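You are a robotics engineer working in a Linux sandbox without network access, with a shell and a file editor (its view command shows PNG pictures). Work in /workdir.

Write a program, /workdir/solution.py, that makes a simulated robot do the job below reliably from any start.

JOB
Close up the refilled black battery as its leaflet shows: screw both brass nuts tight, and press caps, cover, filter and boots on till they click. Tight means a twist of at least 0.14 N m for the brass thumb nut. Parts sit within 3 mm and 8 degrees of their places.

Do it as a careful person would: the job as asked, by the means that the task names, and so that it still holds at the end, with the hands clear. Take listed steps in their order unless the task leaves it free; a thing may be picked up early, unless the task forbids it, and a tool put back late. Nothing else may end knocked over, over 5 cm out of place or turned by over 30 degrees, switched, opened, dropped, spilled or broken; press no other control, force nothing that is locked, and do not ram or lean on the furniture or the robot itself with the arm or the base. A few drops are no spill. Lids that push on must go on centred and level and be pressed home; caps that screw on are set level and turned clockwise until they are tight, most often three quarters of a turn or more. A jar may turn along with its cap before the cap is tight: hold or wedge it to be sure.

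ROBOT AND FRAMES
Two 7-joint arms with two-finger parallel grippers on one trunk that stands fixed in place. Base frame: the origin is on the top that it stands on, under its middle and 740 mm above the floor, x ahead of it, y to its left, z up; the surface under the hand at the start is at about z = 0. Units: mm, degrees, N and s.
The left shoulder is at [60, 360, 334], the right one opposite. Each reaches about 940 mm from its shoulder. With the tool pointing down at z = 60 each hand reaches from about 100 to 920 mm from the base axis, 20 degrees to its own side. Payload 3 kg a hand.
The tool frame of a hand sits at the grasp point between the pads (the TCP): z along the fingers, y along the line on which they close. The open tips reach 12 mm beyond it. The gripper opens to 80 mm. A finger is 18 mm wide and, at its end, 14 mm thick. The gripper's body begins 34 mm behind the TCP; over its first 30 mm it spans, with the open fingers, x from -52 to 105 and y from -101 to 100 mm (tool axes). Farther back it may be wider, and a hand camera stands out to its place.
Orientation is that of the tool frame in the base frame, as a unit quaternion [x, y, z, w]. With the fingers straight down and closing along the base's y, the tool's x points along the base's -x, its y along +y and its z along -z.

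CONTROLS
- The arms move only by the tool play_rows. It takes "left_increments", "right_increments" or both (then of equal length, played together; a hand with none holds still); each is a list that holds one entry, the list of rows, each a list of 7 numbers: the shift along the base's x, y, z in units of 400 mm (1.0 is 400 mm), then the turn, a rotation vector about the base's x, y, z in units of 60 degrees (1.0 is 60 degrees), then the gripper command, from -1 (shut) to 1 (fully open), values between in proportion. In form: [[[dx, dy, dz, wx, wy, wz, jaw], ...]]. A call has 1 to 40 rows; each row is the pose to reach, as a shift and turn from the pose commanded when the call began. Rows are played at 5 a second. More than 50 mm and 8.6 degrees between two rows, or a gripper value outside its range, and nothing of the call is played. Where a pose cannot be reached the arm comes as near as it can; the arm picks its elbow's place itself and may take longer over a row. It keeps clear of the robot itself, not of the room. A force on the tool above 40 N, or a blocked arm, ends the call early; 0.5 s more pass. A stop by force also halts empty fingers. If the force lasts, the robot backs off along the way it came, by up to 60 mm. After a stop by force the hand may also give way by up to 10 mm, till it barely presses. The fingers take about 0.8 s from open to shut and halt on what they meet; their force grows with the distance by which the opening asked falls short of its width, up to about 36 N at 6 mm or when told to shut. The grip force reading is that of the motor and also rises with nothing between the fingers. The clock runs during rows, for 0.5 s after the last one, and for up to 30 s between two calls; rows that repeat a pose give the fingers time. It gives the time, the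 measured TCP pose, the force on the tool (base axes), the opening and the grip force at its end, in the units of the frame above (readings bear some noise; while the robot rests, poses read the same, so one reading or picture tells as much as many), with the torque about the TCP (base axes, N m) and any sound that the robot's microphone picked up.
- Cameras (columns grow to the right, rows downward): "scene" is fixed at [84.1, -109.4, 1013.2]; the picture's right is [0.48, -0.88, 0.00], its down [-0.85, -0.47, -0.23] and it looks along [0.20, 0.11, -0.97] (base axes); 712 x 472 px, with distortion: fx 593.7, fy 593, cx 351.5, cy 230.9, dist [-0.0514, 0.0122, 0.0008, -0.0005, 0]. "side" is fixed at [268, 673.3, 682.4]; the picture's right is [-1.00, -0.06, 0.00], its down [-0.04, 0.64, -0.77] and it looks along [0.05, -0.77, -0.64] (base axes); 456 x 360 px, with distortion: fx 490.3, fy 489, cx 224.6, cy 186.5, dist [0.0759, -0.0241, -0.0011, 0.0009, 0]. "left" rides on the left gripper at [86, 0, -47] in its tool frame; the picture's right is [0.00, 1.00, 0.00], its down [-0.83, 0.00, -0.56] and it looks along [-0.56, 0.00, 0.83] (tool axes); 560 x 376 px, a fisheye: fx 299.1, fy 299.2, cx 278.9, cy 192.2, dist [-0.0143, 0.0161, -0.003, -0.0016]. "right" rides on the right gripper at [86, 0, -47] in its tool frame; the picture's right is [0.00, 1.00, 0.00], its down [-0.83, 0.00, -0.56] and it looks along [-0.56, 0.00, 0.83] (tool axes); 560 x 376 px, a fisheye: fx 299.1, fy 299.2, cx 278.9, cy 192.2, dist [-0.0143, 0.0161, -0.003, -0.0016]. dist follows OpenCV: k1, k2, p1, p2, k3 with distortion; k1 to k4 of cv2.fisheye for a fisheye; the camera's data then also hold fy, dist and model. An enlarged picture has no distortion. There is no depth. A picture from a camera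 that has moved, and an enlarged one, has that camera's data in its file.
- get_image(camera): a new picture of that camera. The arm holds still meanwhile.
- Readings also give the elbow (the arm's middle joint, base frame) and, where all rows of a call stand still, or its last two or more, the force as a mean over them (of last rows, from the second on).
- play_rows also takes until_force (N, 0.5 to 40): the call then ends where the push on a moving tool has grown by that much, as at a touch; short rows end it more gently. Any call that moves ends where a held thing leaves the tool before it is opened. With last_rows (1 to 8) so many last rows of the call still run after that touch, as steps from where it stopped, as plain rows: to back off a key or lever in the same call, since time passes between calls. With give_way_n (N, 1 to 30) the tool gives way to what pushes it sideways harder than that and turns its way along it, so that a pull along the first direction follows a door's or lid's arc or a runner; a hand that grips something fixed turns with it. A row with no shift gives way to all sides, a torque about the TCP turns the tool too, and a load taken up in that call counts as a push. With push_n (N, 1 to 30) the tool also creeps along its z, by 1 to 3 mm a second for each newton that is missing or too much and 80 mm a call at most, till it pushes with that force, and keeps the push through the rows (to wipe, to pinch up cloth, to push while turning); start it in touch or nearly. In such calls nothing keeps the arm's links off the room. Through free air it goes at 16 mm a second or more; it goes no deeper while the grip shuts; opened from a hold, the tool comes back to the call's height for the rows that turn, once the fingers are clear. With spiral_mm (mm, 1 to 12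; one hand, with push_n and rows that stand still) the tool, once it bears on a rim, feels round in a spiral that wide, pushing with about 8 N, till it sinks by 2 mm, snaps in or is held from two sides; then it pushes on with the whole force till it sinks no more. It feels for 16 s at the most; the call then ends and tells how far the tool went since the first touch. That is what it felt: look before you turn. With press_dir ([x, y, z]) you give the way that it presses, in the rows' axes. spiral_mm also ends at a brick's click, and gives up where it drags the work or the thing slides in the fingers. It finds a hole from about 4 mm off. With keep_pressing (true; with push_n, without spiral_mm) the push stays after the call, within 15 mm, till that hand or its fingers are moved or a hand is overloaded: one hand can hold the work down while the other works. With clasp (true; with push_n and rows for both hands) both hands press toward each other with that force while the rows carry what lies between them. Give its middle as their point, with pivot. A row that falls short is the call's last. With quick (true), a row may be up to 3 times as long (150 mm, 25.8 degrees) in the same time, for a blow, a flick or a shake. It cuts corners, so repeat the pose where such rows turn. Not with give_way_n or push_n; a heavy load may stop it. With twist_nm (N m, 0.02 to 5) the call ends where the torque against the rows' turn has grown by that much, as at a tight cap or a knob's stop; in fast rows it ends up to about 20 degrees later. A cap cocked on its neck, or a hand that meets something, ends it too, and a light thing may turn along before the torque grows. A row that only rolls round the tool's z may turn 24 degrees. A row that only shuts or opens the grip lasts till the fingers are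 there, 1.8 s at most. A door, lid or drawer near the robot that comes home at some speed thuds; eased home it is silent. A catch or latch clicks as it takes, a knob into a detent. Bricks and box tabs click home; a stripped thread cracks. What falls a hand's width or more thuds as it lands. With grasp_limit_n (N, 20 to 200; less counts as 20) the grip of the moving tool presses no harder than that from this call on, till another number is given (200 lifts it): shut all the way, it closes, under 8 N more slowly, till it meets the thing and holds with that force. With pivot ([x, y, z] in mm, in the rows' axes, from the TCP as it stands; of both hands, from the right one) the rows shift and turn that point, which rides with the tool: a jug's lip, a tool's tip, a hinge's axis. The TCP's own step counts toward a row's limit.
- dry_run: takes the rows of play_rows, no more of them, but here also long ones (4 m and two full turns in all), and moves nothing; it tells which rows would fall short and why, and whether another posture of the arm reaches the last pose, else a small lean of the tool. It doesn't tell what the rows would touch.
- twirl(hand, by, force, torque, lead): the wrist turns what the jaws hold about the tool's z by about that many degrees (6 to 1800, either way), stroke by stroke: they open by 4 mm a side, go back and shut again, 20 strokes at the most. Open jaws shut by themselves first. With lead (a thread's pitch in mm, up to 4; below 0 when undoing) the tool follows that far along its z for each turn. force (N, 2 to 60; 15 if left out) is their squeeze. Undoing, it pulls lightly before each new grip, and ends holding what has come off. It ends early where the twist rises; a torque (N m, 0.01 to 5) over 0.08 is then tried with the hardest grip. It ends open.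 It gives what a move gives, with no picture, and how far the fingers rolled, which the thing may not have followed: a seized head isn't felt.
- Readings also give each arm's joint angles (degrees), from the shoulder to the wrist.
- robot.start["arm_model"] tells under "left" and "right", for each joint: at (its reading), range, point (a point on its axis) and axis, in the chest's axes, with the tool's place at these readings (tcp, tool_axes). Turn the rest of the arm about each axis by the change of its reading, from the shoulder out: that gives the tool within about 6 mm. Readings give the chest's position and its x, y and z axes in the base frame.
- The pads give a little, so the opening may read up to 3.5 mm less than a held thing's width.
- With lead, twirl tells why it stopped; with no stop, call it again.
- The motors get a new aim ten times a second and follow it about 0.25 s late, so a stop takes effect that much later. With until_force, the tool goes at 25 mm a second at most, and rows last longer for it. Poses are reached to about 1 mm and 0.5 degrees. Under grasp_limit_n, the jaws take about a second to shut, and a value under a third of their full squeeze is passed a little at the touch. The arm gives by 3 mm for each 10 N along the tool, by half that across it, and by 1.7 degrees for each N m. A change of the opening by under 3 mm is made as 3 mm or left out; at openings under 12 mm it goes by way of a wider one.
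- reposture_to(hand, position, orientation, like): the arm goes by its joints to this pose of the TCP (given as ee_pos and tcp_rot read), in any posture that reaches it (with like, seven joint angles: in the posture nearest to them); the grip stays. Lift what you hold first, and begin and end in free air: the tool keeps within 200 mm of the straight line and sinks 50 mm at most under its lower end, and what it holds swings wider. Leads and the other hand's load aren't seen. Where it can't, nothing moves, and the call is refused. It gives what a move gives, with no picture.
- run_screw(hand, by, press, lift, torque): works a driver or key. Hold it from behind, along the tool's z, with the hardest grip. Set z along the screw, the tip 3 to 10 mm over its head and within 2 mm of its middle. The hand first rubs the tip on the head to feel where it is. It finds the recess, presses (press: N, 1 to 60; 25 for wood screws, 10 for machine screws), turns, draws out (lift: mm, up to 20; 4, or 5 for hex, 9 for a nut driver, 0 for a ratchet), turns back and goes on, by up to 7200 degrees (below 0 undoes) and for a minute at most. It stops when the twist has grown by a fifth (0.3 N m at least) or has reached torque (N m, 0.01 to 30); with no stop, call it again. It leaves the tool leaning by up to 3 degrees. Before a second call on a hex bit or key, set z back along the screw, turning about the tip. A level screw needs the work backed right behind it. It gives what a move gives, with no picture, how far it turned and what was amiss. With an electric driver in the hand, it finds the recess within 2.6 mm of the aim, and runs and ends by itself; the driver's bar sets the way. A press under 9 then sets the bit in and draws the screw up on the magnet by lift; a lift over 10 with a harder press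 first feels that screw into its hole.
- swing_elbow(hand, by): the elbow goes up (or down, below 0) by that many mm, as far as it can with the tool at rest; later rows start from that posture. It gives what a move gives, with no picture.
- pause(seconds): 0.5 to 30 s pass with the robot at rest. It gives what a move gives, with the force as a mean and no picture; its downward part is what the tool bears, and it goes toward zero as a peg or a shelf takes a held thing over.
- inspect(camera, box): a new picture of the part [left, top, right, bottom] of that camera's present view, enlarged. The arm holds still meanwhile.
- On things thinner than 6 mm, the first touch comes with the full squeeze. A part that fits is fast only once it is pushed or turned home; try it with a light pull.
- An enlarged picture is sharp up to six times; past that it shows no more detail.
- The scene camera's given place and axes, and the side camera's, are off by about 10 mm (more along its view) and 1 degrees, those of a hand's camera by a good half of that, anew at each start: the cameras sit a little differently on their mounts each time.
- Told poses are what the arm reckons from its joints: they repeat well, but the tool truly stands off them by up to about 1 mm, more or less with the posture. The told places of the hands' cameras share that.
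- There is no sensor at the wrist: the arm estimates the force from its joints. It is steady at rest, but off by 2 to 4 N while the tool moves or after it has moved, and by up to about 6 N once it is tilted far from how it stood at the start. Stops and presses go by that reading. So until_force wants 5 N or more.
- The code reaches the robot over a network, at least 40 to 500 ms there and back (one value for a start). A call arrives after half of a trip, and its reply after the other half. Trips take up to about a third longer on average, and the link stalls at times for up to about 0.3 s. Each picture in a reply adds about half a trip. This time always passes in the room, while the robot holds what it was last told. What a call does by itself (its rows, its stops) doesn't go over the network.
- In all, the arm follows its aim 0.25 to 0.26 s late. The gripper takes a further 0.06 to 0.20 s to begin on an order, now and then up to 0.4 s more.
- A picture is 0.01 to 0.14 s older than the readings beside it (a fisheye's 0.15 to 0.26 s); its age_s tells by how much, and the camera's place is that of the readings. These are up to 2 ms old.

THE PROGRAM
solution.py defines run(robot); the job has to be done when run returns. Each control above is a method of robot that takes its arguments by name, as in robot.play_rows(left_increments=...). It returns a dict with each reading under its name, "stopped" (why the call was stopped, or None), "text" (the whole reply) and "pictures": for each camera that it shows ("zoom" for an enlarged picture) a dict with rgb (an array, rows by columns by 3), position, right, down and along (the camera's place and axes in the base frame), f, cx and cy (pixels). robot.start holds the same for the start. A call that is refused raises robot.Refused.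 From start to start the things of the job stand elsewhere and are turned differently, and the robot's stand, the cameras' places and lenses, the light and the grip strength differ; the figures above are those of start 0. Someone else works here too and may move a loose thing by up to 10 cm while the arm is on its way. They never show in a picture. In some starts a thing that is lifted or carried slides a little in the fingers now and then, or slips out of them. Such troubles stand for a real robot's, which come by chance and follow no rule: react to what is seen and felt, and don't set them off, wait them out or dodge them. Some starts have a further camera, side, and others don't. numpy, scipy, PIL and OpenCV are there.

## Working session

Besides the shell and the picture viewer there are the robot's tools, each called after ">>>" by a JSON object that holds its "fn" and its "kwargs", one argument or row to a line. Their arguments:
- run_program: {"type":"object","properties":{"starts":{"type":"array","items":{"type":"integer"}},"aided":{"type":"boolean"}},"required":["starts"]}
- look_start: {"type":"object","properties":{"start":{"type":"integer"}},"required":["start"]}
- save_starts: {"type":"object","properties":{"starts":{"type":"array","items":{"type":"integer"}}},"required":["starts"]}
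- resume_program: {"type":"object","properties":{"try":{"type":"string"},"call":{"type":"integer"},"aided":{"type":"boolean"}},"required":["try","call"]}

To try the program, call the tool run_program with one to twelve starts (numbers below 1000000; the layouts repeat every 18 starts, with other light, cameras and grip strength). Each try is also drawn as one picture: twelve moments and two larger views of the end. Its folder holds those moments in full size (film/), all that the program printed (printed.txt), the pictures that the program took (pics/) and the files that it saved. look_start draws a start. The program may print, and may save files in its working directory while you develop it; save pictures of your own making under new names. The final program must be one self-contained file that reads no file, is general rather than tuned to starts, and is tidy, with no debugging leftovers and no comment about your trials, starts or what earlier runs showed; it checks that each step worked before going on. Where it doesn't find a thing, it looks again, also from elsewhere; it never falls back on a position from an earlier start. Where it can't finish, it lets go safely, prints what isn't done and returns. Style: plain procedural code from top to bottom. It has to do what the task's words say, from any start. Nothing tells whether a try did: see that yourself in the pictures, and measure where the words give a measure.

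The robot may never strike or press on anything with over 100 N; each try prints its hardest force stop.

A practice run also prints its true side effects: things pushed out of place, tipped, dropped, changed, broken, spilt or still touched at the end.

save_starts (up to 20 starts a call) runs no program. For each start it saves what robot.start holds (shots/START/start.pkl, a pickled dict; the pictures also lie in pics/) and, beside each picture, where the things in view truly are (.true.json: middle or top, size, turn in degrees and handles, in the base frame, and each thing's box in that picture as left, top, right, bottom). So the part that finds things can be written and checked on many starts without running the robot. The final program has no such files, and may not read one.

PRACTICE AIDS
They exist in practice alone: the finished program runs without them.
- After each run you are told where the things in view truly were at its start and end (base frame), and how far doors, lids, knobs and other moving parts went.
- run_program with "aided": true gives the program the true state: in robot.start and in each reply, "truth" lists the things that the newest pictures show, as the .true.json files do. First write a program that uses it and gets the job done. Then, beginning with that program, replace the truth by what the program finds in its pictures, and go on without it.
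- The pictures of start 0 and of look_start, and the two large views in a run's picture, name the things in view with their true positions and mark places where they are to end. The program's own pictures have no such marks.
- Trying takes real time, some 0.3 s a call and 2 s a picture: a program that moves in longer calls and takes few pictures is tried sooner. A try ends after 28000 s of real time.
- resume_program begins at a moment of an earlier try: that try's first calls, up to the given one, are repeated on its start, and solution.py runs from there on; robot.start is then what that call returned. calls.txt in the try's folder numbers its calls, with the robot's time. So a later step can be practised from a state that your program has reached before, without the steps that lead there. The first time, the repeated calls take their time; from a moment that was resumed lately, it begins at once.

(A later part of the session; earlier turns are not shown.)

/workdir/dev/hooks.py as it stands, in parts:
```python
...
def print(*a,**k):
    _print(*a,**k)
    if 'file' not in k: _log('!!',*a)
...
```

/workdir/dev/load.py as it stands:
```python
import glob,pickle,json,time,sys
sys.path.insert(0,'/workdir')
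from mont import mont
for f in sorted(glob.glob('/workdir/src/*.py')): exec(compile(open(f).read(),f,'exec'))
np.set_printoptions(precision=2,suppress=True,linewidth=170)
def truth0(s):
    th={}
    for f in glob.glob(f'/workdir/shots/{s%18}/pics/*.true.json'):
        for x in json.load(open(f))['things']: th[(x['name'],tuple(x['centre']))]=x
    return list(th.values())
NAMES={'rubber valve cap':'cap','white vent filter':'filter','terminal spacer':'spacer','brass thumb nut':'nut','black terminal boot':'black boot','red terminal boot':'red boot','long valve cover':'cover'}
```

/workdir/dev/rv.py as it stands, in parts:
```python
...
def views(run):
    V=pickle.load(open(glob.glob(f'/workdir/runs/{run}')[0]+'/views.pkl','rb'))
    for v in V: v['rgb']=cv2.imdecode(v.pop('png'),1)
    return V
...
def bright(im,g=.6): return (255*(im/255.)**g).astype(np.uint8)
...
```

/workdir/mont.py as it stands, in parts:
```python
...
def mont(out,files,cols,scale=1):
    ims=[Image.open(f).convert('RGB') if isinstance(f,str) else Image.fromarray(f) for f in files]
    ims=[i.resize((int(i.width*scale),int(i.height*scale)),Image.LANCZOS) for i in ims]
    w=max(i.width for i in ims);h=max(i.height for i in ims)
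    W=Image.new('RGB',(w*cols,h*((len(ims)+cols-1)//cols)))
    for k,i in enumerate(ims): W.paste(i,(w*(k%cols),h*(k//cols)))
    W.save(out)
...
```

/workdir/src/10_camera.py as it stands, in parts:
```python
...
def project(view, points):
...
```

```bash
cd /workdir && cat src/50_look.py src/60_pick.py
```

```text
# ---------------------------------------------------------------- looking

def look(job, hand, box=None):
    """A picture from a hand's camera: all of its view, or the given box enlarged."""
    if box is None:
        picture = command(job, "get_image", camera=hand)["pictures"][hand]
    else:
        picture = command(job, "inspect", camera=hand, box=[int(value) for value in box])["pictures"]["zoom"]
    return mounted(picture, job["mount"].get(hand, np.zeros(6)))


def look_at(job, hand, point, radius):
    """An enlarged picture of what lies within a radius of a point."""
    lens = from_tool(mounted(job["lens"][hand], job["mount"].get(hand, np.zeros(6))))
    position, rotation = tool_pose(job, hand)
    local = (np.asarray(point, float) - position) @ rotation
    size = np.array(lens["rgb"].shape[1::-1])
    half = min(lens["f"] * np.arctan2(radius, np.linalg.norm(local - lens["eye"])), 0.42 * size[1])
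    middle = np.clip(project(lens, local), half, size - half)
    return look(job, hand, [*(middle - half), *(middle + half)])


def calibrate(job, hand):
    """Learn how the hand's camera sits on its mount."""
    set_jaw(job, hand, 80)
    position, rotation = tool_pose(job, hand)
    close_ups = [look_at(job, hand, position + rotation @ (4, 48 * side, 0), 28) for side in (-1, 1)]
    mount, score = fit_mount(look(job, hand), close_ups)
    if score > 0.7:
        job["mount"][hand] = mount


def note_battery(job, view):
    """Update the battery's pose if this picture shows it."""
    known = [job["battery"]] if job["battery"] is not None else []
    for guess in itertools.chain(known, battery_guesses(view)):
        edges = open_battery_edges(view, guess, job["fitted"])
        pixels = project(view, on_battery(guess, edges[:, :3]))
        edges = edges[inside(view, pixels, 8) & ~sample(hand_shadow(job, view), pixels)]
        if len(edges) >= 50:
            pose, score = fit_battery(view, guess, edges)
            if score > 0.55 and abs(pose[2]) < 8:
                job["battery"] = pose
                return True
    return False


def hand_shadow(job, view):
    """The pixels that the fingers and what they hold may hide."""
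    shadow = np.zeros(view["rgb"].shape[:2], np.uint8)
    if job["held"]:
        length, width, height = thing_block(job["held"])
        width = width or length
        part = box_points((-length - 3, length + 3), (-width - 1, width + 1), (-height, 1), 200) + job["held"]["foot"]
        for points in (part, finger_points(2 * width + 3)):
            cv2.fillConvexPoly(shadow, cv2.convexHull(project(from_tool(view), points).astype(np.int32)), 1)
    return shadow > 0


def note_things(job, view):
    """Update the list of loose things from a picture taken from above."""
    def gone(thing):
        pixels = project(view, ring_edges(*thing["at"], 6, 4.5, 8)[:, :3])
        return inside(view, pixels, 8).all() and sample(bench_mask(view), pixels).mean() > 0.7

    things = [thing for thing in job["things"] if not gone(thing)]
    for found in find_round_parts(view) + find_cover(view):
        found["score"] -= 0.3 * apart(found["at"], view["eye"]) / view["eye"][2]
        found["round"] = job["round"]
        same = [thing for thing in things if apart(thing["at"], found["at"]) < 12 or thing["kind"] == found["kind"] == "cover"]
        if all(thing["round"] < job["round"] or thing["score"] < found["score"] for thing in same):
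            things = [thing for thing in things if not any(thing is other for other in same)] + [found]
    job["things"] = things


def look_down(job, place, height=480.0, hands=tuple(HANDS)):
    """Look at the bench around a place from above, and note what is there."""
    options = []
    for hand, swing, tilt in itertools.product(hands, (0, -40, 40, -80, 80), (34, 15, 50, 65)):
        stance = np.array([0, 0, 0, 0.6 * bearing(hand, place) + swing, tilt], float)
        stance[:3] = [place[0], place[1], 0] - attitude(stance) @ (CAMERA + turn("y", -CAMERA_LEAN) @ (0, 0, height))
        stance[:3] = min(stance[0], 520), np.clip(stance[1], -560, 680), max(stance[2], UNSEEN + 50)
        options.append((strain(hand, stance) + abs(tilt - 34) / 6 + abs(swing) / 40, hand, [stance]))
    chosen = go_first_reachable(job, options, 8)
    if chosen:
        hand = chosen[1]
        if hand not in job["mount"]:
            calibrate(job, hand)
        if job["jaw"][hand] < 80 and not job["held"]:
            set_jaw(job, hand, 80)
        if hand in job["mount"]:
            view = look_at(job, hand, [place[0], place[1], 0], 0.4 * height)
            carve(job, look(job, hand))
            carve(job, view)
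            note_battery(job, view)
            note_things(job, view)


def survey(job):
    """Look over the whole work place, each hand on its own side."""
    job["round"] += 1
    for hand in sorted(HANDS, key=lambda hand: hand not in job["out"]):
        for x, y in ((280, 290), (440, 300), (440, 70), (270, 60), (110, -150)):
            look_down(job, (x, y * HANDS[hand]), hands=[hand])


def loose(job, kind):
    """The parts of a kind that lie among this job's things, not at a neighbouring work place."""
    middle = job["middle"]
    wanted = sum(step[0] == kind for step in STEPS if step not in job["fitted"])
    near = [thing for thing in job["things"] if thing["kind"] == kind and apart(thing["at"], middle) < 470]
    return sorted(near, key=lambda thing: apart(thing["at"], middle))[:wanted]


def search(job, found):
    """Look from one place after another until found() holds: near the last trouble, then everywhere."""
    job["round"] += 1
    places = lattice((110, 280, 440), (-480, -300, -100, 100, 300, 520))
    start = job["middle"] if job["lost near"] is None else job["lost near"]
    for place in [start] + sorted(places, key=lambda place: apart(place, start)):
        if found():
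            break
        if apart(place, job["middle"]) < 520:
            look_down(job, place)
    return found()


# ---------------------------------------------------------------- picking up and putting down

# How far above a part's foot the finger tips take it.
TIP_LEVEL = {"cap": 2.8, "filter": 10.0, "spacer": 2.0, "nut": 2.5, "black boot": 14.0, "red boot": 14.0, "cover": 6.0}
SOFT_GRIP = {"cap": 12.3, "black boot": 23.0, "red boot": 23.0}  # openings that leave rubber parts round
TILTS = (0, 10, -10, 20, -18, -26, 30, 40, 50)


def open_width(kind):
    return 2 * (COVER[1] if kind == "cover" else ROUND[kind][0]) + 9


def below_tcp(tilt):
    """How far the finger tips' lowest corner is below the TCP."""
    return TIP * np.cos(np.radians(tilt)) + 8 * abs(np.sin(np.radians(tilt)))


def grip_stance(hand, thing, at, heading, tilt):
    """The stance in which the pads close on a thing at this place. A lying part is taken toward its top."""
    kind, lean = thing["kind"], thing.get("lean", 0)
    z = (TIP_LEVEL[kind] if lean == 0 else min(TIP_LEVEL[kind] / 2, 4) + 0.7) + below_tcp(tilt)
    ahead = np.interp(abs(tilt), (0, 25, 50), (0, 1.0, 3.0)) * np.sign(tilt)
    if lean == 90 and tips_up(thing, heading, tilt):
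        ahead = ROUND[kind][1] / 2 - TIP_LEVEL[kind] - 9.5
    x, y, _ = [at[0], at[1], 0] + turn("z", heading) @ (ahead, 0, 0)
    return np.array([x, y, z + thing.get("level", 0), wrist_heading(hand, at, heading), tilt])


def upright_tilt(thing, heading, tilt):
    """The tilt of the hand at which a thing gripped like this would be upright."""
    lean = thing.get("lean", 0)
    return tilt + (-lean if lean == 90 and abs(wrap(heading - thing["heading"])) > 90 else lean)


def tips_up(thing, heading, tilt):
    """Whether a fallen part, gripped like this, comes a quarter turn nearer to upright as the hand tilts all the way."""
    return tilt == min(TILTS) and upright_tilt(thing, heading, tilt) > max(TILTS)


def grip_options(thing, maps, hands, tilts):
    """Ways to take a thing: cost, hand, the stances above it and at it, and the thing."""
    fingers = finger_points(open_width(thing["kind"]))
    if thing["kind"] == "cover":
        along = turn("z", thing["heading"])[:2, 0]
        holds = [(thing["at"] + shift * along, thing["heading"] + half, abs(shift) / 8)
                 for shift in range(-36, 37, 9) for half in (0, 180)]
    elif thing.get("lean") == 90:
        holds = [(thing["at"], thing["heading"] + half + skew, abs(skew) / 2) for half in (0, 180) for skew in (0, -12, 12)]
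    else:
        holds = [(thing["at"], heading, 0) for heading in range(0, 360, 6)]
    options = []
    for hand, tilt, (at, heading, cost) in itertools.product(hands, tilts, holds):
        stance = grip_stance(hand, thing, at, heading, tilt)
        cost += strain(hand, stance) + abs(tilt) / 8
        if cost < 30:
            cost += crowding(maps, hand, stance, fingers) - 15 * tips_up(thing, heading, tilt)
            options.append((cost, hand, [raised(stance, 70), stance], thing))
    return [option for option in options if np.isfinite(option[0])]


def forget(job, thing):
    job["things"] = [other for other in job["things"] if other is not thing]


def sight(job, hand, thing):
    """A thing's place, measured afresh from close by."""
    kind, middle = thing["kind"], [*thing["at"], thing.get("level", 0) + thing_block(thing)[2] / 2]
    if kind == "cover":
        seen = fit_cover(look_at(job, hand, middle, 110), thing["at"], thing["heading"])
    else:
        seen = fit_resting(look_at(job, hand, middle, 42), thing, 8.0)
    if seen["score"] < 0.5:
        forget(job, thing)
        job["lost near"] = thing["at"]
        raise Setback(f"the {kind} is no longer where it was seen")
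    return seen


def lower(job, hand, stance):
    """Go down to a stance, ready to stop at a touch; the last bit takes out what the arm is off by."""
    for aim, step in ((raised(stance, 9), 5.0), (stance, 3.0)):
        if follow(job, hand, [aim], step, until_force=9) and stance_of(job, hand)[2] > stance[2] + 2.5:
            job["lost near"] = stance[:2]
            raise Setback("the hand met something on its way down")


def measure_hold(job):
    """See that the part is upright in the fingers, and how far it has slid in them."""
    held = job["held"]
    hand, kind = held["hand"], held["kind"]
    length, width, height = thing_block(held)
    position, rotation = tool_pose(job, hand)
    upright = attitude([0, 0, 0, 0, held["tilt"]]).T
    view = from_tool(look_at(job, hand, position + rotation @ held["foot"] + height / 2 * UP, length + 17))
    if kind == "cover":
        edges = cover_edges(view, held["foot"], upright)
    else:
        edges = part_edges(view, kind, held["foot"], upright[:, 2])
        if kind in SOFT_GRIP:
            edges[:, [1, 4]] *= min(1, (job["now"][hand + "_grip_width"] + 0.3) / (2 * length))
    shift, score = fit_along(view, edges, upright.T[1:], (1.0, 7.0))
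    if score < 0.4:
        raise Setback(f"the {kind} sits askew in the fingers")
    held["foot"] = held["foot"] + shift * [1, 0, 1]


def pick_up(job, option):
    """From the stance above a thing: look, go down, grip it and lift it."""
    _, hand, (above, stance, *_), thing = option
    kind, before, heading = thing["kind"], thing["at"], thing.get("heading", 0)
    set_jaw(job, hand, 80 if kind == "cover" else open_width(kind))
    heights = padded(height_map(job, [thing]), 5)
    if in_sight(heights, above, [*before, thing.get("level", 0) + 4]):
        thing.update(sight(job, hand, thing))
    turned = thing.get("heading", 0) - heading
    stance = np.array([*(thing["at"] + turn("z", turned)[:2, :2] @ (stance[:2] - before)), *(stance[2:] + [0, turned, 0])])
    job["jaw"][hand] = open_width(kind)
    lower(job, hand, stance)
    visible = kind != "cover" and stance[4] >= 0 and in_sight(heights, stance, [*thing["at"], 4])
    if visible and apart(sight(job, hand, thing)["at"], thing["at"]) > 4:
        job["lost near"] = thing["at"]
        raise Setback(f"the {kind} has moved")
    position, rotation = tool_pose(job, hand)
    width = set_jaw(job, hand, SOFT_GRIP.get(kind, 0))
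    forget(job, thing)
    if not 3 < width < open_width(kind) - 7 or job["now"][hand + "_grip_force"] < 0.4:
        set_jaw(job, hand, open_width(kind))
        job["lost near"] = thing["at"]
        raise Setback(f"the fingers did not close on the {kind}")
    foot = [*thing["at"], 0] if kind == "cover" else resting(thing)[0]
    job["held"] = {"hand": hand, "kind": kind, "foot": (foot - position) @ rotation * [1, 0, 1],
                   "tilt": upright_tilt(thing, *stance[3:]), "release": max(TILTS) if tips_up(thing, *stance[3:]) else stance[4]}
    follow(job, hand, [raised(stance, 12), at_level(stance, above[2])], 30.0)


def holding_stance(held, foot, heading):
    """The stance for letting go of the held part with its foot at a point."""
    stance = np.array([0, 0, 0, heading, held["release"]], float)
    stance[:3] = foot - attitude(stance) @ held["foot"]
    return stance


def let_go(job, opening=None):
    held, job["held"] = job["held"], None
    set_jaw(job, held["hand"], opening or open_width(held["kind"]))


def put_down(job, keep_clear=None):
    """Leave the held part on a free spot from which it can be taken straight from above. Gives the spot."""
    held = job["held"]
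    hand, kind = held["hand"], held["kind"]
    length, width, height = thing_block(held)
    lean = np.radians(held["tilt"] - held["release"])
    level = length * abs(np.sin(lean)) + max(0, -height * np.cos(lean))
    heights = height_map(job)
    maps, fingers = padded_maps(heights), finger_points(open_width(kind))
    spots = lattice(range(160, 461, 15), job["middle"][1] + np.arange(-270, 271, 15))
    free, roomy = (sample(ndimage.distance_transform_edt(heights <= low) * CELL, map_cells(spots)) for low in (0, 35))
    here, takers = stance_of(job, hand), fitters(job)
    costs = [apart(spot, here) / 100 + max(0, 55 - gap) / 4 + max(0, 120 - room) / 12
             + min(strain(other, np.array([*spot, 20, bearing(other, spot), 0])) for other in takers)
             + strain(hand, np.array([*spot, 20, bearing(hand, spot), 0])) / 2
             + (max(0, 160 - apart(spot, keep_clear)) / 5 if keep_clear is not None else 0)
             if gap > 28 else np.inf for spot, gap, room in zip(spots, free, roomy)]
    options = []
    for index, heading in itertools.product(np.argsort(costs)[:80:2], range(0, 360, 15)):
        stance = holding_stance(held, [*spots[index], level], wrist_heading(hand, spots[index], heading))
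        stance[2] = max(stance[2], below_tcp(stance[4]) + 2)
        if not maps[5][footprint(spots[index], heading, length, width)].any():
            cost = costs[index] + strain(hand, stance) + 2 * crowding(maps, hand, stance, fingers) + abs(stance[3] - here[3]) / 90
            options.append((cost, hand, [raised(stance, 35), stance], spots[index]))
    chosen = go_first_reachable(job, options, 40)
    if not chosen:
        raise Setback(f"there is no free spot for the {kind}")
    _, _, (above, stance), spot = chosen
    follow(job, hand, [raised(stance, 8)], 5.0, until_force=8)
    follow(job, hand, [stance], 0.8, until_force=6)
    let_go(job)
    rise(job, hand, above[2] + 45)
    job["tipped"] = stance[3]
    if not lean:
        job["things"].append({"kind": kind, "at": spot, "heading": stance[3], "score": 0.0, "round": job["round"]})
    return spot


def fitters(job):
    """The hands that can work on the battery with ease, or else the better one."""
    def worst(hand):
        corners = on_battery(job["battery"], lattice((-60, 60), (-19, 30), [105]))
        return max(strain(hand, np.array([*corner, bearing(hand, corner), 0])) for corner in corners)

    return [hand for hand in HANDS if worst(hand) < 3] or [min(HANDS, key=worst)]


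def slide_cover(job, cover):
    """Slide the cover, with the finger tips on its top, to where the hand has room to grip it."""
    heights = height_map(job, [cover])
    maps, fingers = padded_maps(heights), finger_points(40)
    outline = box_points((-COVER[0], COVER[0]), (-COVER[1], COVER[1]), (0.5, 1))
    moves = lattice(range(-160, 161, 20), range(-200, 201, 20), (0, -25, 25, -50, 50))
    options = []
    for move in sorted(moves, key=np.linalg.norm)[1:]:
        path = [*cover["at"], cover["heading"]] + move * np.linspace(0, 1, 12)[:, None]
        if any(overlap(maps[5], outline @ turn("z", heading).T + [x, y, 0]) > 0 for x, y, heading in path[:0:-1]):
            continue
        grips = grip_options({"kind": "cover", "at": path[-1, :2], "heading": path[-1, 2]}, maps, fitters(job), [0])
        for hand, quarter in itertools.product(HANDS, (-90, 90)) if grips else ():
            first = wrist_heading(hand, cover["at"], cover["heading"] + quarter)
            stances = [np.array([x, y, COVER[2] + TIP, first + heading - cover["heading"], 0]) for x, y, heading in path]
            cost = max(crowding(maps, hand, stance, fingers) + strain(hand, stance) for stance in stances)
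            cost += np.linalg.norm(move) / 40 + 2 * min(grip[0] for grip in grips)
            if np.isfinite(cost):
                options.append((cost, hand, [raised(stances[0], 70), stances[0], stances[-1]]))
        if len(options) > 60:
            break
    chosen = go_first_reachable(job, options)
    if not chosen:
        return False
    _, hand, (above, start, end) = chosen
    set_jaw(job, hand, 40)
    lower(job, hand, raised(start, 4))
    follow(job, hand, [raised(start, -4)], 0.5, until_force=5)
    levels = stance_of(job, hand)[2] - np.linspace(0.5, 3, 6)
    follow(job, hand, [at_level(start, level) for level in levels] + [at_level(end, levels[-1])], 8.0)
    rise(job, hand, above[2])
    job["round"] += 1
    look_down(job, end, 420)
    return True


def fetch(job, step):
    """End up holding the step's part upright, in a hand that can fit it. Parts in tight spots are moved first."""
    kind = step[0]
    for _ in range(6):
        if not search(job, lambda: loose(job, kind)):
            raise Setback(f"no {kind} is to be seen")
        maps = [(thing, padded_maps(height_map(job, [thing]))) for thing in loose(job, kind)]
        options = [option for thing, room in maps for option in grip_options(thing, room, fitters(job), [0])]
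        chosen = go_first_reachable(job, [option for option in options if option[0] < 14])
        if chosen:
            return pick_up(job, chosen)
        thing = maps[0][0]
        if not thing.get("studied"):
            job["round"] += 1
            look_down(job, thing["at"], 420)
            for other in job["things"]:
                other["studied"] = apart(other["at"], thing["at"]) < 100
            continue
        if kind == "cover" and slide_cover(job, thing):
            continue
        chosen = go_first_reachable(job, [option for thing, room in maps for option in grip_options(thing, room, HANDS, TILTS)], 40)
        if chosen:
            pick_up(job, chosen)
            put_down(job)
            continue
        neighbours = [other for other in job["things"] if other is not thing and other["kind"]
                      and apart(other["at"], thing["at"]) < 150]
        chosen = go_first_reachable(job, [
            (cost + apart(other["at"], thing["at"]) / 8, *rest) for other in neighbours
            for cost, *rest in grip_options(other, padded_maps(height_map(job, [other])), HANDS, TILTS)], 20)
        if not chosen:
            break
        pick_up(job, chosen)
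        put_down(job, thing["at"])
    raise Setback(f"no hand can get at the {kind}")
```

```bash
cd /workdir && cat src/70_fit.py src/80_run.py dev/hooks.py dev/x5.py
```

```text
# ---------------------------------------------------------------- fitting a part

# A part is going on once it is this deep past the level at which it enters, and on once it is this near to home.
ENTERED = {"cap": 2.0, "cover": -1.0, "filter": 0.9, "spacer": 2.0, "nut": 2.0, "black boot": 2.0, "red boot": 2.0}
SHORT_OF_HOME = {"cap": 4.5, "cover": 4.0, "filter": 6.5, "spacer": 6.0, "nut": 9.5, "black boot": 4.5, "red boot": 4.5}
NUDGES = ((0, 0), (0, 0), (1.3, 0), (-1.3, 0), (0, 1.1), (0, -1.1), (2.6, 0), (-2.6, 0))
NUT_TURNS = 6.6  # the thread takes six
NUT_TWIST = 0.28  # N m, with room for what the arm's reckoning is off by


def seat_point(job, step, level):
    return on_battery(job["battery"], (*step[1], level))


def foot_level(job):
    """The height of the held part's foot in the battery's frame."""
    position, rotation = tool_pose(job, job["held"]["hand"])
    return (position + rotation @ job["held"]["foot"])[2] - job["battery"][2]


def go_over_seat(job, step, held):
    """Go to above a part's place, at a heading that leaves the fingers room."""
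    kind, _, home, mouth = step
    hand, maps = held["hand"], padded_maps(height_map(job))
    here, seat = stance_of(job, hand), seat_point(job, step, home + 1.5)
    options = []
    for turned in (0, 180) if kind == "cover" else range(0, 360, 10):
        stance = holding_stance(held, seat, wrist_heading(hand, seat, job["battery"][3] + turned))
        cost = strain(hand, stance) + abs(stance[3] - here[3]) / 180
        if kind == "cap":
            cost += abs(wrap(turned, 180)) / 5 if abs(wrap(turned, 180)) <= 20 else np.inf
        elif kind != "cover":
            cost += 0.2 * crowding(maps, hand, raised(stance, 2), finger_points(open_width(kind)))
        cost += apart(stance[:3] + attitude(stance) @ CAMERA, job["battery"]) / 80
        options.append((cost, hand, [raised(stance, max(mouth + 35, 140) - home), stance]))
    if not go_first_reachable(job, options):
        raise Setback(f"the {kind}'s place is out of this hand's reach")


def sight_battery(job, hand, step):
    """Measure the battery's pose from close by. Gives False if it had to be sought from afar."""
    if step[0] == "cover":
        aside = turn("z", job["battery"][3]) @ (0, -45, 15)
        follow(job, hand, way_to(job, hand, stance_of(job, hand) + [*aside, 0, 0]))
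    if note_battery(job, look_at(job, hand, on_battery(job["battery"], (step[1][0] / 2, step[1][1] / 2, 90)), 100)):
        return True
    last, job["battery"] = job["battery"], None
    job["lost near"] = last[:2]
    rise(job, hand, UNSEEN)
    if not search(job, lambda: job["battery"] is not None):
        job["battery"] = last
        raise Setback("the battery is not to be seen")
    return False


def bring_in(job, step, nudge):
    """Lower the held part onto its place, with the aim nudged along the tool's x and y. Gives True if it went on."""
    held, (kind, _, home, mouth) = job["held"], step
    hand = held["hand"]
    go_over_seat(job, step, held)
    before = job["battery"]
    if not sight_battery(job, hand, step) or apart(before, job["battery"]) > 10:
        return False
    heading = stance_of(job, hand)[3]
    if kind == "cover":
        heading += wrap(job["battery"][3] - heading, 180)

    def aim(level):
        stance = holding_stance(held, seat_point(job, step, level) + turn("z", heading) @ (*nudge, 0), heading)
        return [at_level(stance, max(stance[2], job["battery"][2] + RIBS + 1.3 + TIP))]

    clear = 100 if kind == "cover" else mouth + 3
    follow(job, hand, aim(foot_level(job)))
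    follow(job, hand, aim(clear + 14), 5.0, until_force=9)
    measure_hold(job)
    follow(job, hand, aim(clear + 9) + aim(clear), 3.0, until_force=9)
    follow(job, hand, aim(max(mouth - 5, home)), 1.2, until_force=13)
    if foot_level(job) < mouth - ENTERED[kind]:
        follow(job, hand, aim(home), 2.0, until_force=12 if kind == "filter" else 7)
        if foot_level(job) < home + SHORT_OF_HOME[kind]:
            return True
    follow(job, hand, aim(clear + 14), 6.0)
    return False


def press(job, hand, travel):
    """From a touch, push down slowly with up to 30 N, on a part that has this far to go."""
    here = stance_of(job, hand)
    follow(job, hand, [np.r_[job["aim"][hand][:2], here[2] - travel - 10, here[3:]]], 0.7,
           until_force=30 - np.clip(job["now"][hand + "_ft_force"][2], 1, 20))


def press_on_top(job, hand, step, along=0.0):
    """Press on a part that sits on its place, with the tips of the shut fingers."""
    top = seat_point(job, step, step[2] + thing_block({"kind": step[0]})[2] + TIP)
    stance = np.r_[top + turn("z", job["battery"][3]) @ (along, 0, 0), stance_of(job, hand)[3], 0]
    rise(job, hand, stance[2] + 25)
    set_jaw(job, hand, 0)
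    follow(job, hand, [raised(stance, 25), raised(stance, SHORT_OF_HOME[step[0]] + 1)], 4.0, until_force=9)
    follow(job, hand, [stance], 0.5, until_force=6)
    press(job, hand, stance_of(job, hand)[2] - stance[2])
    rise(job, hand, stance[2] + 25)


def free_turn(job, hand, stance, way):
    """How far the hand can turn one way about its upright axis."""
    maps, fingers = padded_maps(fixed_heights(job) * ~job["explained"]), finger_points(open_width("nut"))
    joint = job["now"][hand + "_joint angles"][6]
    turns = list(itertools.takewhile(
        lambda angle: -195 < joint + HANDS[hand] * angle < 105 and crowding(maps, hand, stance + [0, 0, 0, angle, 0], fingers) < 5,
        way * np.arange(10, 241, 10)))
    while turns and not in_reach(job, hand, [stance + [0, 0, 0, angle, 0] for angle in turns]):
        turns = turns[:-2]
    return turns[-1] if turns else 0


def roll(job, hand, angle, sink, step, **options):
    """Turn the hand about its upright axis, and lower it meanwhile. Gives True if the twist asked for stopped it."""
    count = int(np.ceil(abs(angle) / step)) + 1
    rows = [[0, 0, -sink * share / 400, 0, 0, angle * share / 60, job["jaw"][hand] / 40 - 1]
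            for share in np.minimum(np.arange(1, count + 2) / count, 1).tolist()]
    stopped = play(job, hand, rows, **options)["stopped"]
    if stopped and "limit" in stopped:
        raise Setback(stopped)
    return bool(stopped and options)


def stroke(job, hand, start, angle, squeeze, **options):
    """Grip the nut, turn it clockwise and let go."""
    roll(job, hand, start[3] - stance_of(job, hand)[3], job["aim"][hand][2] - start[2], 22)
    if np.linalg.norm(stance_of(job, hand) - start) > 1.2:
        follow(job, hand, [start])
    gripped = set_jaw(job, hand, 0, grasp_limit_n=squeeze) > 15
    stopped = gripped and roll(job, hand, -angle, angle / 240, angle / 14, **options)
    set_jaw(job, hand, open_width("nut"), grasp_limit_n=200)
    if not gripped:
        raise Setback("the fingers did not close on the nut")
    return stopped


def screw_tight(job, hand, step, turns):
    """Run the nut down with a light grip, then turn on with the hardest till the fingers slip, and try the twist."""
    centre = np.r_[seat_point(job, step, step[2] + 3.0 + TIP), stance_of(job, hand)[3], 0]
    follow(job, hand, [at_level(centre, stance_of(job, hand)[2]), centre], 2.0, until_force=9)
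    back, forth = free_turn(job, hand, centre, 1), free_turn(job, hand, centre, -1)
    angle = min(back - forth, 240)
    if angle < 40:
        raise Setback("the hand has no room to turn the nut")
    start = centre + [0, 0, 0, np.clip(angle / 2, angle + forth, back), 0]
    for _ in range(int(np.ceil(turns * 360 / angle))):
        stroke(job, hand, start, angle, 20)
    start = centre + [0, 0, 0, np.clip(20, 40 + forth, back), 0]
    for _ in range(3):
        stroke(job, hand, start, 30, 200)
    if not any(stroke(job, hand, start, 40, 200, twist_nm=NUT_TWIST) for _ in range(5)):
        raise Setback("the nut is not tight")


def seen_above_home(job, hand, step):
    """See that the part is on its place, if need be from other sides. Gives its height above home."""
    kind, _, home, _ = step
    length, _, height = thing_block({"kind": kind})
    rise(job, hand, home + height + 45)
    for swing in (0, 20, -40):
        if swing:
            follow(job, hand, way_to(job, hand, stance_of(job, hand) + [0, 0, 12, swing, 0]))
            note_battery(job, look_at(job, hand, on_battery(job["battery"], (0, 0, 90)), 110))
        foot = seat_point(job, step, home)
        view = look_at(job, hand, foot + height / 2 * UP, length + 25)
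        edges = cover_edges(view, foot, turn("z", job["battery"][3])) if kind == "cover" else part_edges(view, kind, foot)
        shift, score = fit_along(view, edges, np.array([tool_pose(job, hand)[1][:, 1], UP]), (2.0, 9.0))
        if score > 0.45 and shift[2] > -3:
            return shift[2]
    job["set on"], job["lost near"] = None, foot[:2]
    raise Setback(f"the {kind} is not on its place")


def set_on(job, step):
    """Fetch the step's part and leave it on its place. The cover and the boots are pressed as they are held."""
    kind = step[0]
    fetch(job, step)
    if not any(bring_in(job, step, nudge) for nudge in NUDGES):
        raise Setback(f"the {kind} does not go onto its place")
    job["set on"] = held = job["held"]
    if kind in ("cover", "black boot", "red boot"):
        set_jaw(job, held["hand"], 0)
        press(job, held["hand"], 1.5)
    let_go(job, 47.5 if kind == "cover" else None)


def fit_part(job, step, clicks):
    """Set the part on, unless it is there already, and make it fast: so many clicks must have been heard by then."""
    kind, turns = step[0], NUT_TURNS
    if job["set on"]:
        hand = job["set on"]["hand"]
        go_over_seat(job, step, job["set on"])
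        if not sight_battery(job, hand, step):
            go_over_seat(job, step, job["set on"])
        set_jaw(job, hand, open_width(kind))
        turns = seen_above_home(job, hand, step) + 1
    else:
        set_on(job, step)
        hand = job["set on"]["hand"]
    if kind == "nut":
        screw_tight(job, hand, step, turns)
    for along in (0, -45, 45) if kind == "cover" else (0, 0):
        if job["clicks"] < clicks:
            press_on_top(job, hand, step, along)
    if job["clicks"] < clicks:
        raise Setback(f"the {kind} has not clicked")
    if kind in BORE and seen_above_home(job, hand, step) > (2.5 if kind == "nut" else SHORT_OF_HOME[kind]):
        raise Setback(f"the {kind} is not down")
    rise(job, hand, 150)


# ---------------------------------------------------------------- the job

def new_job(robot):
    xs, ys = (corner + 1 + 2 * CELL * np.arange(cells // 2) for corner, cells in zip(MAP_CORNER, MAP_CELLS))
    ground = lattice(xs, ys, [0])
    job = {"robot": robot, "now": dict(robot.start), "clicks": 0, "jaw": {hand: 80.0 for hand in HANDS},
           "out": set(HANDS), "held": None, "set on": None, "tipped": 0.0, "mount": {}, "battery": None, "things": [], "fitted": [],
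           "round": 0, "middle": None, "lost near": None, "ground": ground, "paper": np.zeros(len(ground)),
           "unseen": lattice(xs, ys, np.arange(2, UNSEEN, 10), [0]).astype(np.int16),
           "fixed": None, "explained": footprint((-120, 0), 0, 120, 800)}
    for x, y, length, width, _ in ROBOT:
        job["explained"] |= footprint((x, y), 0, length + 28, width and width + 28)
    job["aim"] = {hand: tool_pose(job, hand)[0] for hand in HANDS}
    job["lens"] = {hand: look(job, hand) for hand in HANDS}
    return job


def recover(job):
    """After a setback: free the hand, and look at where it happened."""
    for hand in job["out"]:
        if job["held"] and job["held"] is job["set on"]:
            let_go(job)
        rise(job, hand, 170)
    if job["held"]:
        measure_hold(job, insist=False)
        put_down(job)
    if job["lost near"] is not None:
        job["round"] += 1
        look_down(job, job["lost near"])


def do_step(job, step):
    clicks = job["clicks"] + (step[0] not in BORE)
    for attempt in range(7):
        try:
            if attempt:
                recover(job)
            fit_part(job, step, clicks)
        except (Setback, job["robot"].Refused) as setback:
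            print(f"{step[0]}: {setback}")
            continue
        job["fitted"].append(step)
        job["set on"] = job["lost near"] = None
        return True
    return False


def withdraw(job):
    """Put down what is still held, and take the hands away."""
    for _ in range(3):
        try:
            if job["held"]:
                recover(job)
            for hand in list(job["out"]):
                park(job, hand)
            return
        except (Setback, job["robot"].Refused) as setback:
            print(f"withdrawing: {setback}")


def get_bearings(job):
    """Find the battery and the middle of its parts."""
    for _ in range(3):
        try:
            for hand in job["out"]:
                rise(job, hand, 400)
            survey(job)
            parts = [thing["at"] for thing in job["things"] if thing["kind"]]
            if parts:
                job["middle"] = np.median(parts, 0)
                return search(job, lambda: job["battery"] is not None)
        except (Setback, job["robot"].Refused) as setback:
            print(f"looking round: {setback}")
    return False


def run(robot):
    job = new_job(robot)
    if get_bearings(job):
        for step in STEPS:
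            if not do_step(job, step):
                break
    withdraw(job)
    missing = [step[0] for step in STEPS if step not in job["fitted"]]
    print("Not done: " + ", ".join(missing) if missing else "The battery is closed up.")

# ---- development hooks
import pickle as _pk, sys as _sys, time as _time
np.set_printoptions(suppress=True,precision=2,linewidth=200,legacy='1.25')
_F=[None]; _V=[]; _N=[0]
def _log(*a):
    if _F[0] is None: _F[0]=open('trace.txt','w')
    print(*a,file=_F[0],flush=True)
def _who(n=3):
    f=_sys._getframe(2); out=[]
    while f and len(out)<n:
        if f.f_code.co_name not in('command','play','stand','look','look_at','w','_call','follow','<lambda>','<listcomp>','go_first_reachable','set_jaw','rise','fit_part','do_step','run','<module>','<genexpr>','_run_code','_run_module_as_main'): out.append(f.f_code.co_name)
        f=f.f_back
    return '<'.join(out[:2])
class _R:
    def __init__(s,r): s._r=r; s.start=r.start; s.Refused=r.Refused
    def __getattr__(s,n):
        def _call(**k):
            try: r=getattr(s._r,n)(**k)
            except s.Refused as e: _log('REFUSED',n,_who(),e); raise
            _N[0]+=1
            h=k.get('hand') or ('left' if 'left_increments' in k else 'right')
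            ex=' | '.join(l[:200] for l in r['text'].split('\n') if not l.startswith(('left_','right_','chest','t:','left joints','right joints','stops so')))
            ex=ex.replace('the force on the tool changed by as much as was asked','TOUCH').replace("; the commanded pose now lies on the row's line, as far along as the tool got",'')
            if n=='dry_run':
                if 'every row' not in ex: _log(_N[0],'  dry',h[0],ex[28:])
            elif h+'_ee_pos' not in r:
                if 'heard' in ex: _log(_N[0],n,ex)
            else:
                o={a:b for a,b in k.items() if a in('push_n','spiral_mm','twist_nm','by')}
                _log(_N[0],r['t'],_who(),'' if n=='play_rows' else n,h[0],r[h+'_ee_pos'],'F',r[h+'_ft_force'],'Tz',r[h+'_ft_torque'][2],'w',r[h+'_grip_width'],r[h+'_grip_force'],o or '',ex)
            if 'truth' in r and n in('inspect','get_image'): s.truth=r['truth']
            return r
        return _call
def _wrap(name,after):
    f=globals()[name]
    def w(*a,**k):
        r=f(*a,**k); after(r,*a); return r
    globals()[name]=w
def _keep(r,job,hand,*a):
    _V.append({**{k:v for k,v in r.items() if k!='rgb'},'png':cv2.imencode('.png',r['rgb'])[1],'n':_N[0],'tool':tool_pose(job,hand),'who':_who(),'hand':hand,'held':job['held'] and dict(job['held']),'battery':job['battery'],'fitted':list(job['fitted']),'truth':job['robot'].__dict__.get('truth'),'width':job['now'][hand+'_grip_width'],'things':[dict(t) for t in job['things']]})
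_wrap('look',_keep)
_wrap('fit_mount',lambda r,*a:_log('  mount',r[0].round(2),round(r[1],2)))
_wrap('fit_battery',lambda r,*a:_log('  battery',r[0].round(2),round(r[1],2),len(a[2])))
_wrap('sight',lambda r,j,h,t:_log('  sight',t['kind'],r['at'].round(1),round(r['score'],2)))
_wrap('go_first_reachable',lambda r,j,*a:_log('  chose',r and (round(r[0],1),r[1],r[2][-1].round(0).tolist(),[round(x) for x in j['now'][r[1]+'_joint angles']])))
_wrap('survey',lambda r,j:_log('  things',[(t['kind'],*t['at'].round().tolist()) for t in j['things']]))
_wrap('do_step',lambda r,j,s:_log('== STEP',s[0],r,j['clicks']))
_wrap('fit_along',lambda r,*a:_who().split('<')[0] in('measure_hold','seen_above_home') and _log('  ',_who(),r[0].round(1),round(r[1],2)))
_run=run; _J=[]
_wrap('new_job',lambda r,*a:_J.append(r))
_print=print
def print(*a,**k):
    _print(*a,**k)
    if 'file' not in k: _log('!!',*a)
def run(robot):
    try: _run(_R(robot))
    finally:
        _pk.dump(_V,open('views.pkl','wb'))
        if _J: _pk.dump({k:v for k,v in _J[0].items() if k not in('robot','ground')},open('job.pkl','wb'))
        _log('cpu',_time.process_time())
NAMES={'rubber valve cap':'cap','white vent filter':'filter','terminal spacer':'spacer','brass thumb nut':'nut','black terminal boot':'black boot','red terminal boot':'red boot'}
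def run(robot):
    job=new_job(robot); get_bearings(job)
    for kind in ROUND:
        things=loose(job,kind); seq=[]
        try:
            for k in range(4):
                opts=[]
                for t in things:
                    if t.get('lean',0)==0: t['lean']=180
                    opts+=[o for o in grip_options(t,padded_maps(height_map(job,[t])),HANDS,TILTS if k else [min(TILTS)])]
                if k==0 and kind=='filter' or seq and seq[-1]<30 and kind=='filter': opts=[(o[0],o[1],[o[2][0],raised(o[2][1],5)],o[3]) for o in opts]
                ch=go_first_reachable(job,opts)
                if not ch: print(kind,'no option'); break
                pick_up(job,ch); spot=put_down(job); job['round']+=1
                look_down(job,spot+np.random.uniform(-60,60,2),420); hand=list(job['out'])[0]
                T=min((t for t in job['robot'].truth if NAMES.get(t['name'])==kind),key=lambda t:apart(t['centre'],spot))
                at=np.array(T['centre'][:2]); seq.append(T['tilt'])
                def examine(): return look_at(job,hand,[*at,8],45)
                view=examine(); lean=int(round(T['tilt']/90)*90)
                fits=[fit_resting(view,{'kind':kind,'at':at,'lean':lean,'heading':job['tipped']+d,'round':job['round']},3.0) for d in ((0,-20,20,-40,40,-60,60) if lean==90 else (0,))]
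                t=max(fits,key=lambda f:f['score']); _log('  tumbled',kind,T['tilt'],'off',round(apart(at,spot)),'dh',round(wrap(t['heading']-job['tipped'])),round(t['score'],2))
                job['things']=[o for o in job['things'] if apart(o['at'],at)>16]+[t]; things=[t]
        except (Setback,robot.Refused) as e:
            print(kind,e)
            try: recover(job)
            except Setback as e: print(e)
        print(kind,seq)
```

```bash
cd /workdir && for d in runs/018*; do echo $d; grep -E "tumbled|!!" $d/trace.txt | cut -c1-150; done; cat tr.sh f.sh; cat dev/rv.py
```

```text
runs/018_start12
  tumbled cap 90 off 5 dh -5 0.91
  tumbled cap 90 off 5 dh 0 0.84
  tumbled cap 180 off 2 dh 0 0.71
!! cap the cap slipped out of the fingers
!! cap [90, 90, 180]
!! filter the filter is no longer where it was seen
!! filter []
!! spacer stopped in row 18 (right hand): the arm was blocked; the commanded pose is now the measured one
!! spacer []
!! nut the nut is no longer where it was seen
!! nut []
  tumbled black boot 90 off 11 dh -1 0.95
  tumbled black boot 180 off 2 dh 0 0.57
  tumbled black boot 90 off 10 dh 0 0.8
  tumbled black boot 0 off 2 dh 0 0.86
!! black boot [90, 180, 90, 0]
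  tumbled red boot 90 off 11 dh 0 0.77
  tumbled red boot 180 off 3 dh 0 0.54
!! red boot the red boot slipped out of the fingers
!! red boot [90, 180]
runs/018_start32
  tumbled cap 180 off 11 dh 0 0.7
  tumbled cap 90 off 4 dh 2 0.77
  tumbled cap 90 off 2 dh 0 0.91
  tumbled cap 90 off 5 dh 0 0.82
!! cap [180, 90, 90, 90]
!! filter the filter is no longer where it was seen
!! filter []
runs/018_start6
  tumbled cap 180 off 10 dh 0 0.71
  tumbled cap 90 off 5 dh -1 0.86
  tumbled cap 0 off 1 dh 0 0.93
  tumbled cap 90 off 5 dh -2 1.0
!! cap [180, 90, 0, 90]
!! filter the filter is no longer where it was seen
!! filter []
  tumbled spacer 90 off 4 dh -1 0.7
#!/bin/sh
# tr.sh run from to
awk -v a=${2:-0} -v b=${3:-99999} '{if ($1 ~ /^[0-9]+$/) n=$1; if (n>=a && n<=b) print}' runs/$1*/trace.txt | sed -e 's/ (the readings are from after the stop); the commanded pose is now the measured one//' -e 's/ (right hand)//;s/ (left hand)//;s/the force on the tool passed its limit at 40 N/LIMIT/;s/stopped in row/row/;s/<_run_module_as_main//;s/, /,/g' | cut -c1-${4:-170}
#!/bin/bash
# f.sh run pattern before after width
n=$(grep -n -m1 -E "$2" runs/$1/trace.txt | cut -d: -f1); echo "=== $1"; sed -n "$((n-$3)),$((n+$4))p" runs/$1/trace.txt | sed -e 's/ (the readings are from after the stop)//;s/; the commanded pose is now the measured one//' -e 's/ (right hand)//;s/ (left hand)//;s/, /,/g' -e 's/Tz [-0-9.]* //' -e 's/the arm would //;s/another posture of the arm reaches the last pose/OTHERPOSTURE/;s/no clear posture reaches the last pose from here/NOPOSTURE/;s/row [0-9,]* (row/(row/;s/the force on the tool passed its limit at/LIMIT/;s/<set_on//;s/<fetch//' | cut -c1-${5:-150}
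from load import *
def views(run):
    V=pickle.load(open(glob.glob(f'/workdir/runs/{run}')[0]+'/views.pkl','rb'))
    for v in V: v['rgb']=cv2.imdecode(v.pop('png'),1)
    return V
def draw(v,edges,im=None,c=(0,255,0)):
    im=v['rgb'].copy() if im is None else im
    for p in project(v,edges[:,:3]): cv2.circle(im,tuple((p*16).round().astype(int).tolist()),20,c,-1,cv2.LINE_AA,4)
    return im
def bright(im,g=.6): return (255*(im/255.)**g).astype(np.uint8)
if __name__=='__main__':
    V=[v for v in views(sys.argv[1]) if any(w in v['who'] for w in sys.argv[2].split(','))]
    a,b=(int(sys.argv[3]),int(sys.argv[4])) if len(sys.argv)>3 else (0,10**6)
    V=[v for v in V if a<=v['n']<=b][:24]
    print([(v['n'],v['who'].split('<')[0]) for v in V])
    n=len(V); cols=3 if n<=6 else 4 if n<=12 else 6
    mont('pics/m.png',[cv2.putText(bright(v['rgb'],.75),str(v['n']),(5,25),0,.8,(255,255,0),2) for v in V],cols,{3:.9,4:.7,6:.52}[cols])
```

```bash
cd /workdir && n=$(grep -n "tumbled" runs/018_start32/trace.txt | sed -n 2p | cut -d: -f1); sed -n "$n,$((n+42))p" runs/018_start32/trace.txt | sed -e 's/, /,/g' -e 's/Tz [-0-9.]* //' | cut -c1-150
```

```text
  tumbled cap 90 off 4 dh 2 0.77
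122 216.0   l [208.4,-18.5,85.8] F [0.4,-0.1,-0.6] w 79.7 0.1  
  chose (10.1,'left',[208.0,-19.0,16.0,-196.0,20.0],[72,9,-7,153,-72,14,-61])
123 217.8 pick_up  l [208.4,-18.4,85.8] F [0.4,-0.1,-0.7] w 23.0 0.1  
  sight cap [208.3 -20. ] 0.95
125 222.1 lower<pick_up  l [207.1,-19.8,25.3] F [1.3,1.7,-1.5] w 23.0 0.1  
126 224.0 lower<pick_up  l [207.5,-19.8,16.2] F [0.4,0.9,-1.0] w 23.0 0.1  
127 225.6 pick_up  l [207.4,-19.8,16.3] F [0.3,0.9,-0.8] w 12.7 2.7  
128 227.4 pick_up  l [207.1,-19.8,85.4] F [0.9,0.7,-1.0] w 12.7 2.7  
130 232.0 put_down  l [164.5,-19.2,51.0] F [0.3,-0.4,-0.6] w 12.7 2.6  
  chose (3.4,'left',[164.0,-19.0,16.0,-195.0,20.0],[75,15,-4,151,-81,16,-45])
131 234.4 put_down  l [164.2,-19.3,23.9] F [0.1,-0.6,-0.3] w 12.7 2.4  
132 237.6 put_down  l [164.6,-19.8,16.1] F [-0.1,-0.9,-0.3] w 12.7 2.5  
133 239.1 let_go<put_down  l [164.6,-19.8,16.1] F [-0.3,-0.9,-0.5] w 22.8 0.0  
135 240.9 put_down  l [164.8,-19.6,96.1] F [0.2,0.1,-1.0] w 22.8 0.0  
137 247.9 look_down  l [246.3,-56.4,333.5] F [-0.9,1.5,-0.3] w 22.8 0.1  
  chose (0.5,'left',[246.0,-56.0,333.0,-41.0,34.0],[61,5,-1,111,11,97,18])
138 249.9 look_down  l [246.3,-56.4,333.4] F [-0.9,1.6,-0.4] w 79.9 0.2  
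  battery [298.9  -19.35  -3.32 269.96] 0.97 301
  tumbled cap 90 off 2 dh 0 0.91
143 257.4   l [164.6,-17.8,83.8] F [1.3,1.0,0.5] w 79.9 0.0  
  chose (0.7,'left',[164.0,-18.0,14.0,-15.0,0.0],[71,7,4,158,0,15,60])
144 259.2 pick_up  l [164.6,-17.9,83.8] F [1.3,1.0,0.5] w 22.8 0.1  
  sight cap [161.7 -19. ] 0.61
146 263.6 lower<pick_up  l [161.7,-18.9,22.3] F [0.8,0.3,-0.6] w 22.8 0.1  
147 265.4 lower<pick_up  l [161.6,-19.4,13.7] F [0.5,1.1,-0.3] w 22.8 0.0  
  sight cap [159.1 -18.8] 0.61
149 267.4 pick_up  l [161.6,-19.4,13.8] F [0.6,1.1,-0.1] w 11.8 4.6  
150 269.2 pick_up  l [162.2,-19.0,84.0] F [0.8,1.4,-1.2] w 11.8 4.5  
152 273.5 put_down  l [165.3,-19.1,49.3] F [1.4,-0.1,-1.0] w 11.8 4.7  
  chose (3.2,'left',[165.0,-20.0,14.0,-15.0,0.0],[70,14,3,156,-5,10,64])
153 275.9 put_down  l [165.5,-19.2,21.9] F [1.0,0.3,-0.8] w 11.8 4.7  
154 279.3 put_down  l [164.5,-19.8,13.5] F [0.8,-0.8,0.3] w 11.8 4.1  
155 280.7 let_go<put_down  l [164.5,-19.7,13.4] F [0.7,-0.4,-0.5] w 22.8 0.0  
157 282.7 put_down  l [164.6,-19.4,93.9] F [0.5,0.9,-0.1] w 22.8 0.1  
159 286.4 look_down  l [130.6,-77.6,332.9] F [0.2,2.4,-0.2] w 22.8 0.1  
  chose (0.5,'left',[131.0,-78.0,333.0,-50.0,34.0],[68,2,7,115,13,95,22])
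160 288.2 look_down  l [130.7,-77.6,332.8] F [0.1,2.4,-0.2] w 79.9 0.0  
  tumbled cap 90 off 5 dh 0 0.82
!! cap [180,90,90,90]
165 296.3   l [167.1,-88.3,88.5] F [0.4,-0.9,-0.1] w 79.9 0.1  
  chose (-11.0,'left',[167.0,-89.0,24.0,-6.0,-26.0],[120,18,-40,145,-45,20,118])
166 298.0 pick_up  l [167.1,-88.3,88.5] F [0.4,-0.8,-0.1] w 25.0 0.0  
```

```bash
cd /workdir && cat > dev/t1.py <<'E'
from rv import *
V=[]
for r in ('018_start6','018_start12','018_start32'):
    V+=[v for v in views(r) if 'examine' in v['who']]
NAMES={'rubber valve cap':'cap','white vent filter':'filter','terminal spacer':'spacer','brass thumb nut':'nut','black terminal boot':'black boot','red terminal boot':'red boot'}
ims=[]
for v in V:
    h,w=v['rgb'].shape[:2]
    T=min((t for t in v['truth'] if t['name'] in NAMES),key=lambda t:np.linalg.norm(project(v,t['centre'])-[w/2,h/2]))
    p=project(v,T['centre']).astype(int); r=int(24*v['f']/np.linalg.norm(v['eye']-T['centre']))
    im=cv2.resize(bright(v['rgb'][p[1]-r:p[1]+r,p[0]-r:p[0]+r],.6),(200,200),interpolation=cv2.INTER_CUBIC)
    ims.append(cv2.putText(im,str(T['tilt']),(5,20),0,.6,(255,255,0),2))
print(T, v['rgb'].shape)
mont('pics/m.png',ims,6,1)
E
python3 dev/t1.py
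```

```text
{'name': 'rubber valve cap', 'centre': [165.0, -20.0, 7.0], 'size': [14.0, 14.0, 11.0], 'yaw': -105.0, 'tilt': 90, 'foot_top_z': [-1.0, 16.0]} (560, 560, 3)
```

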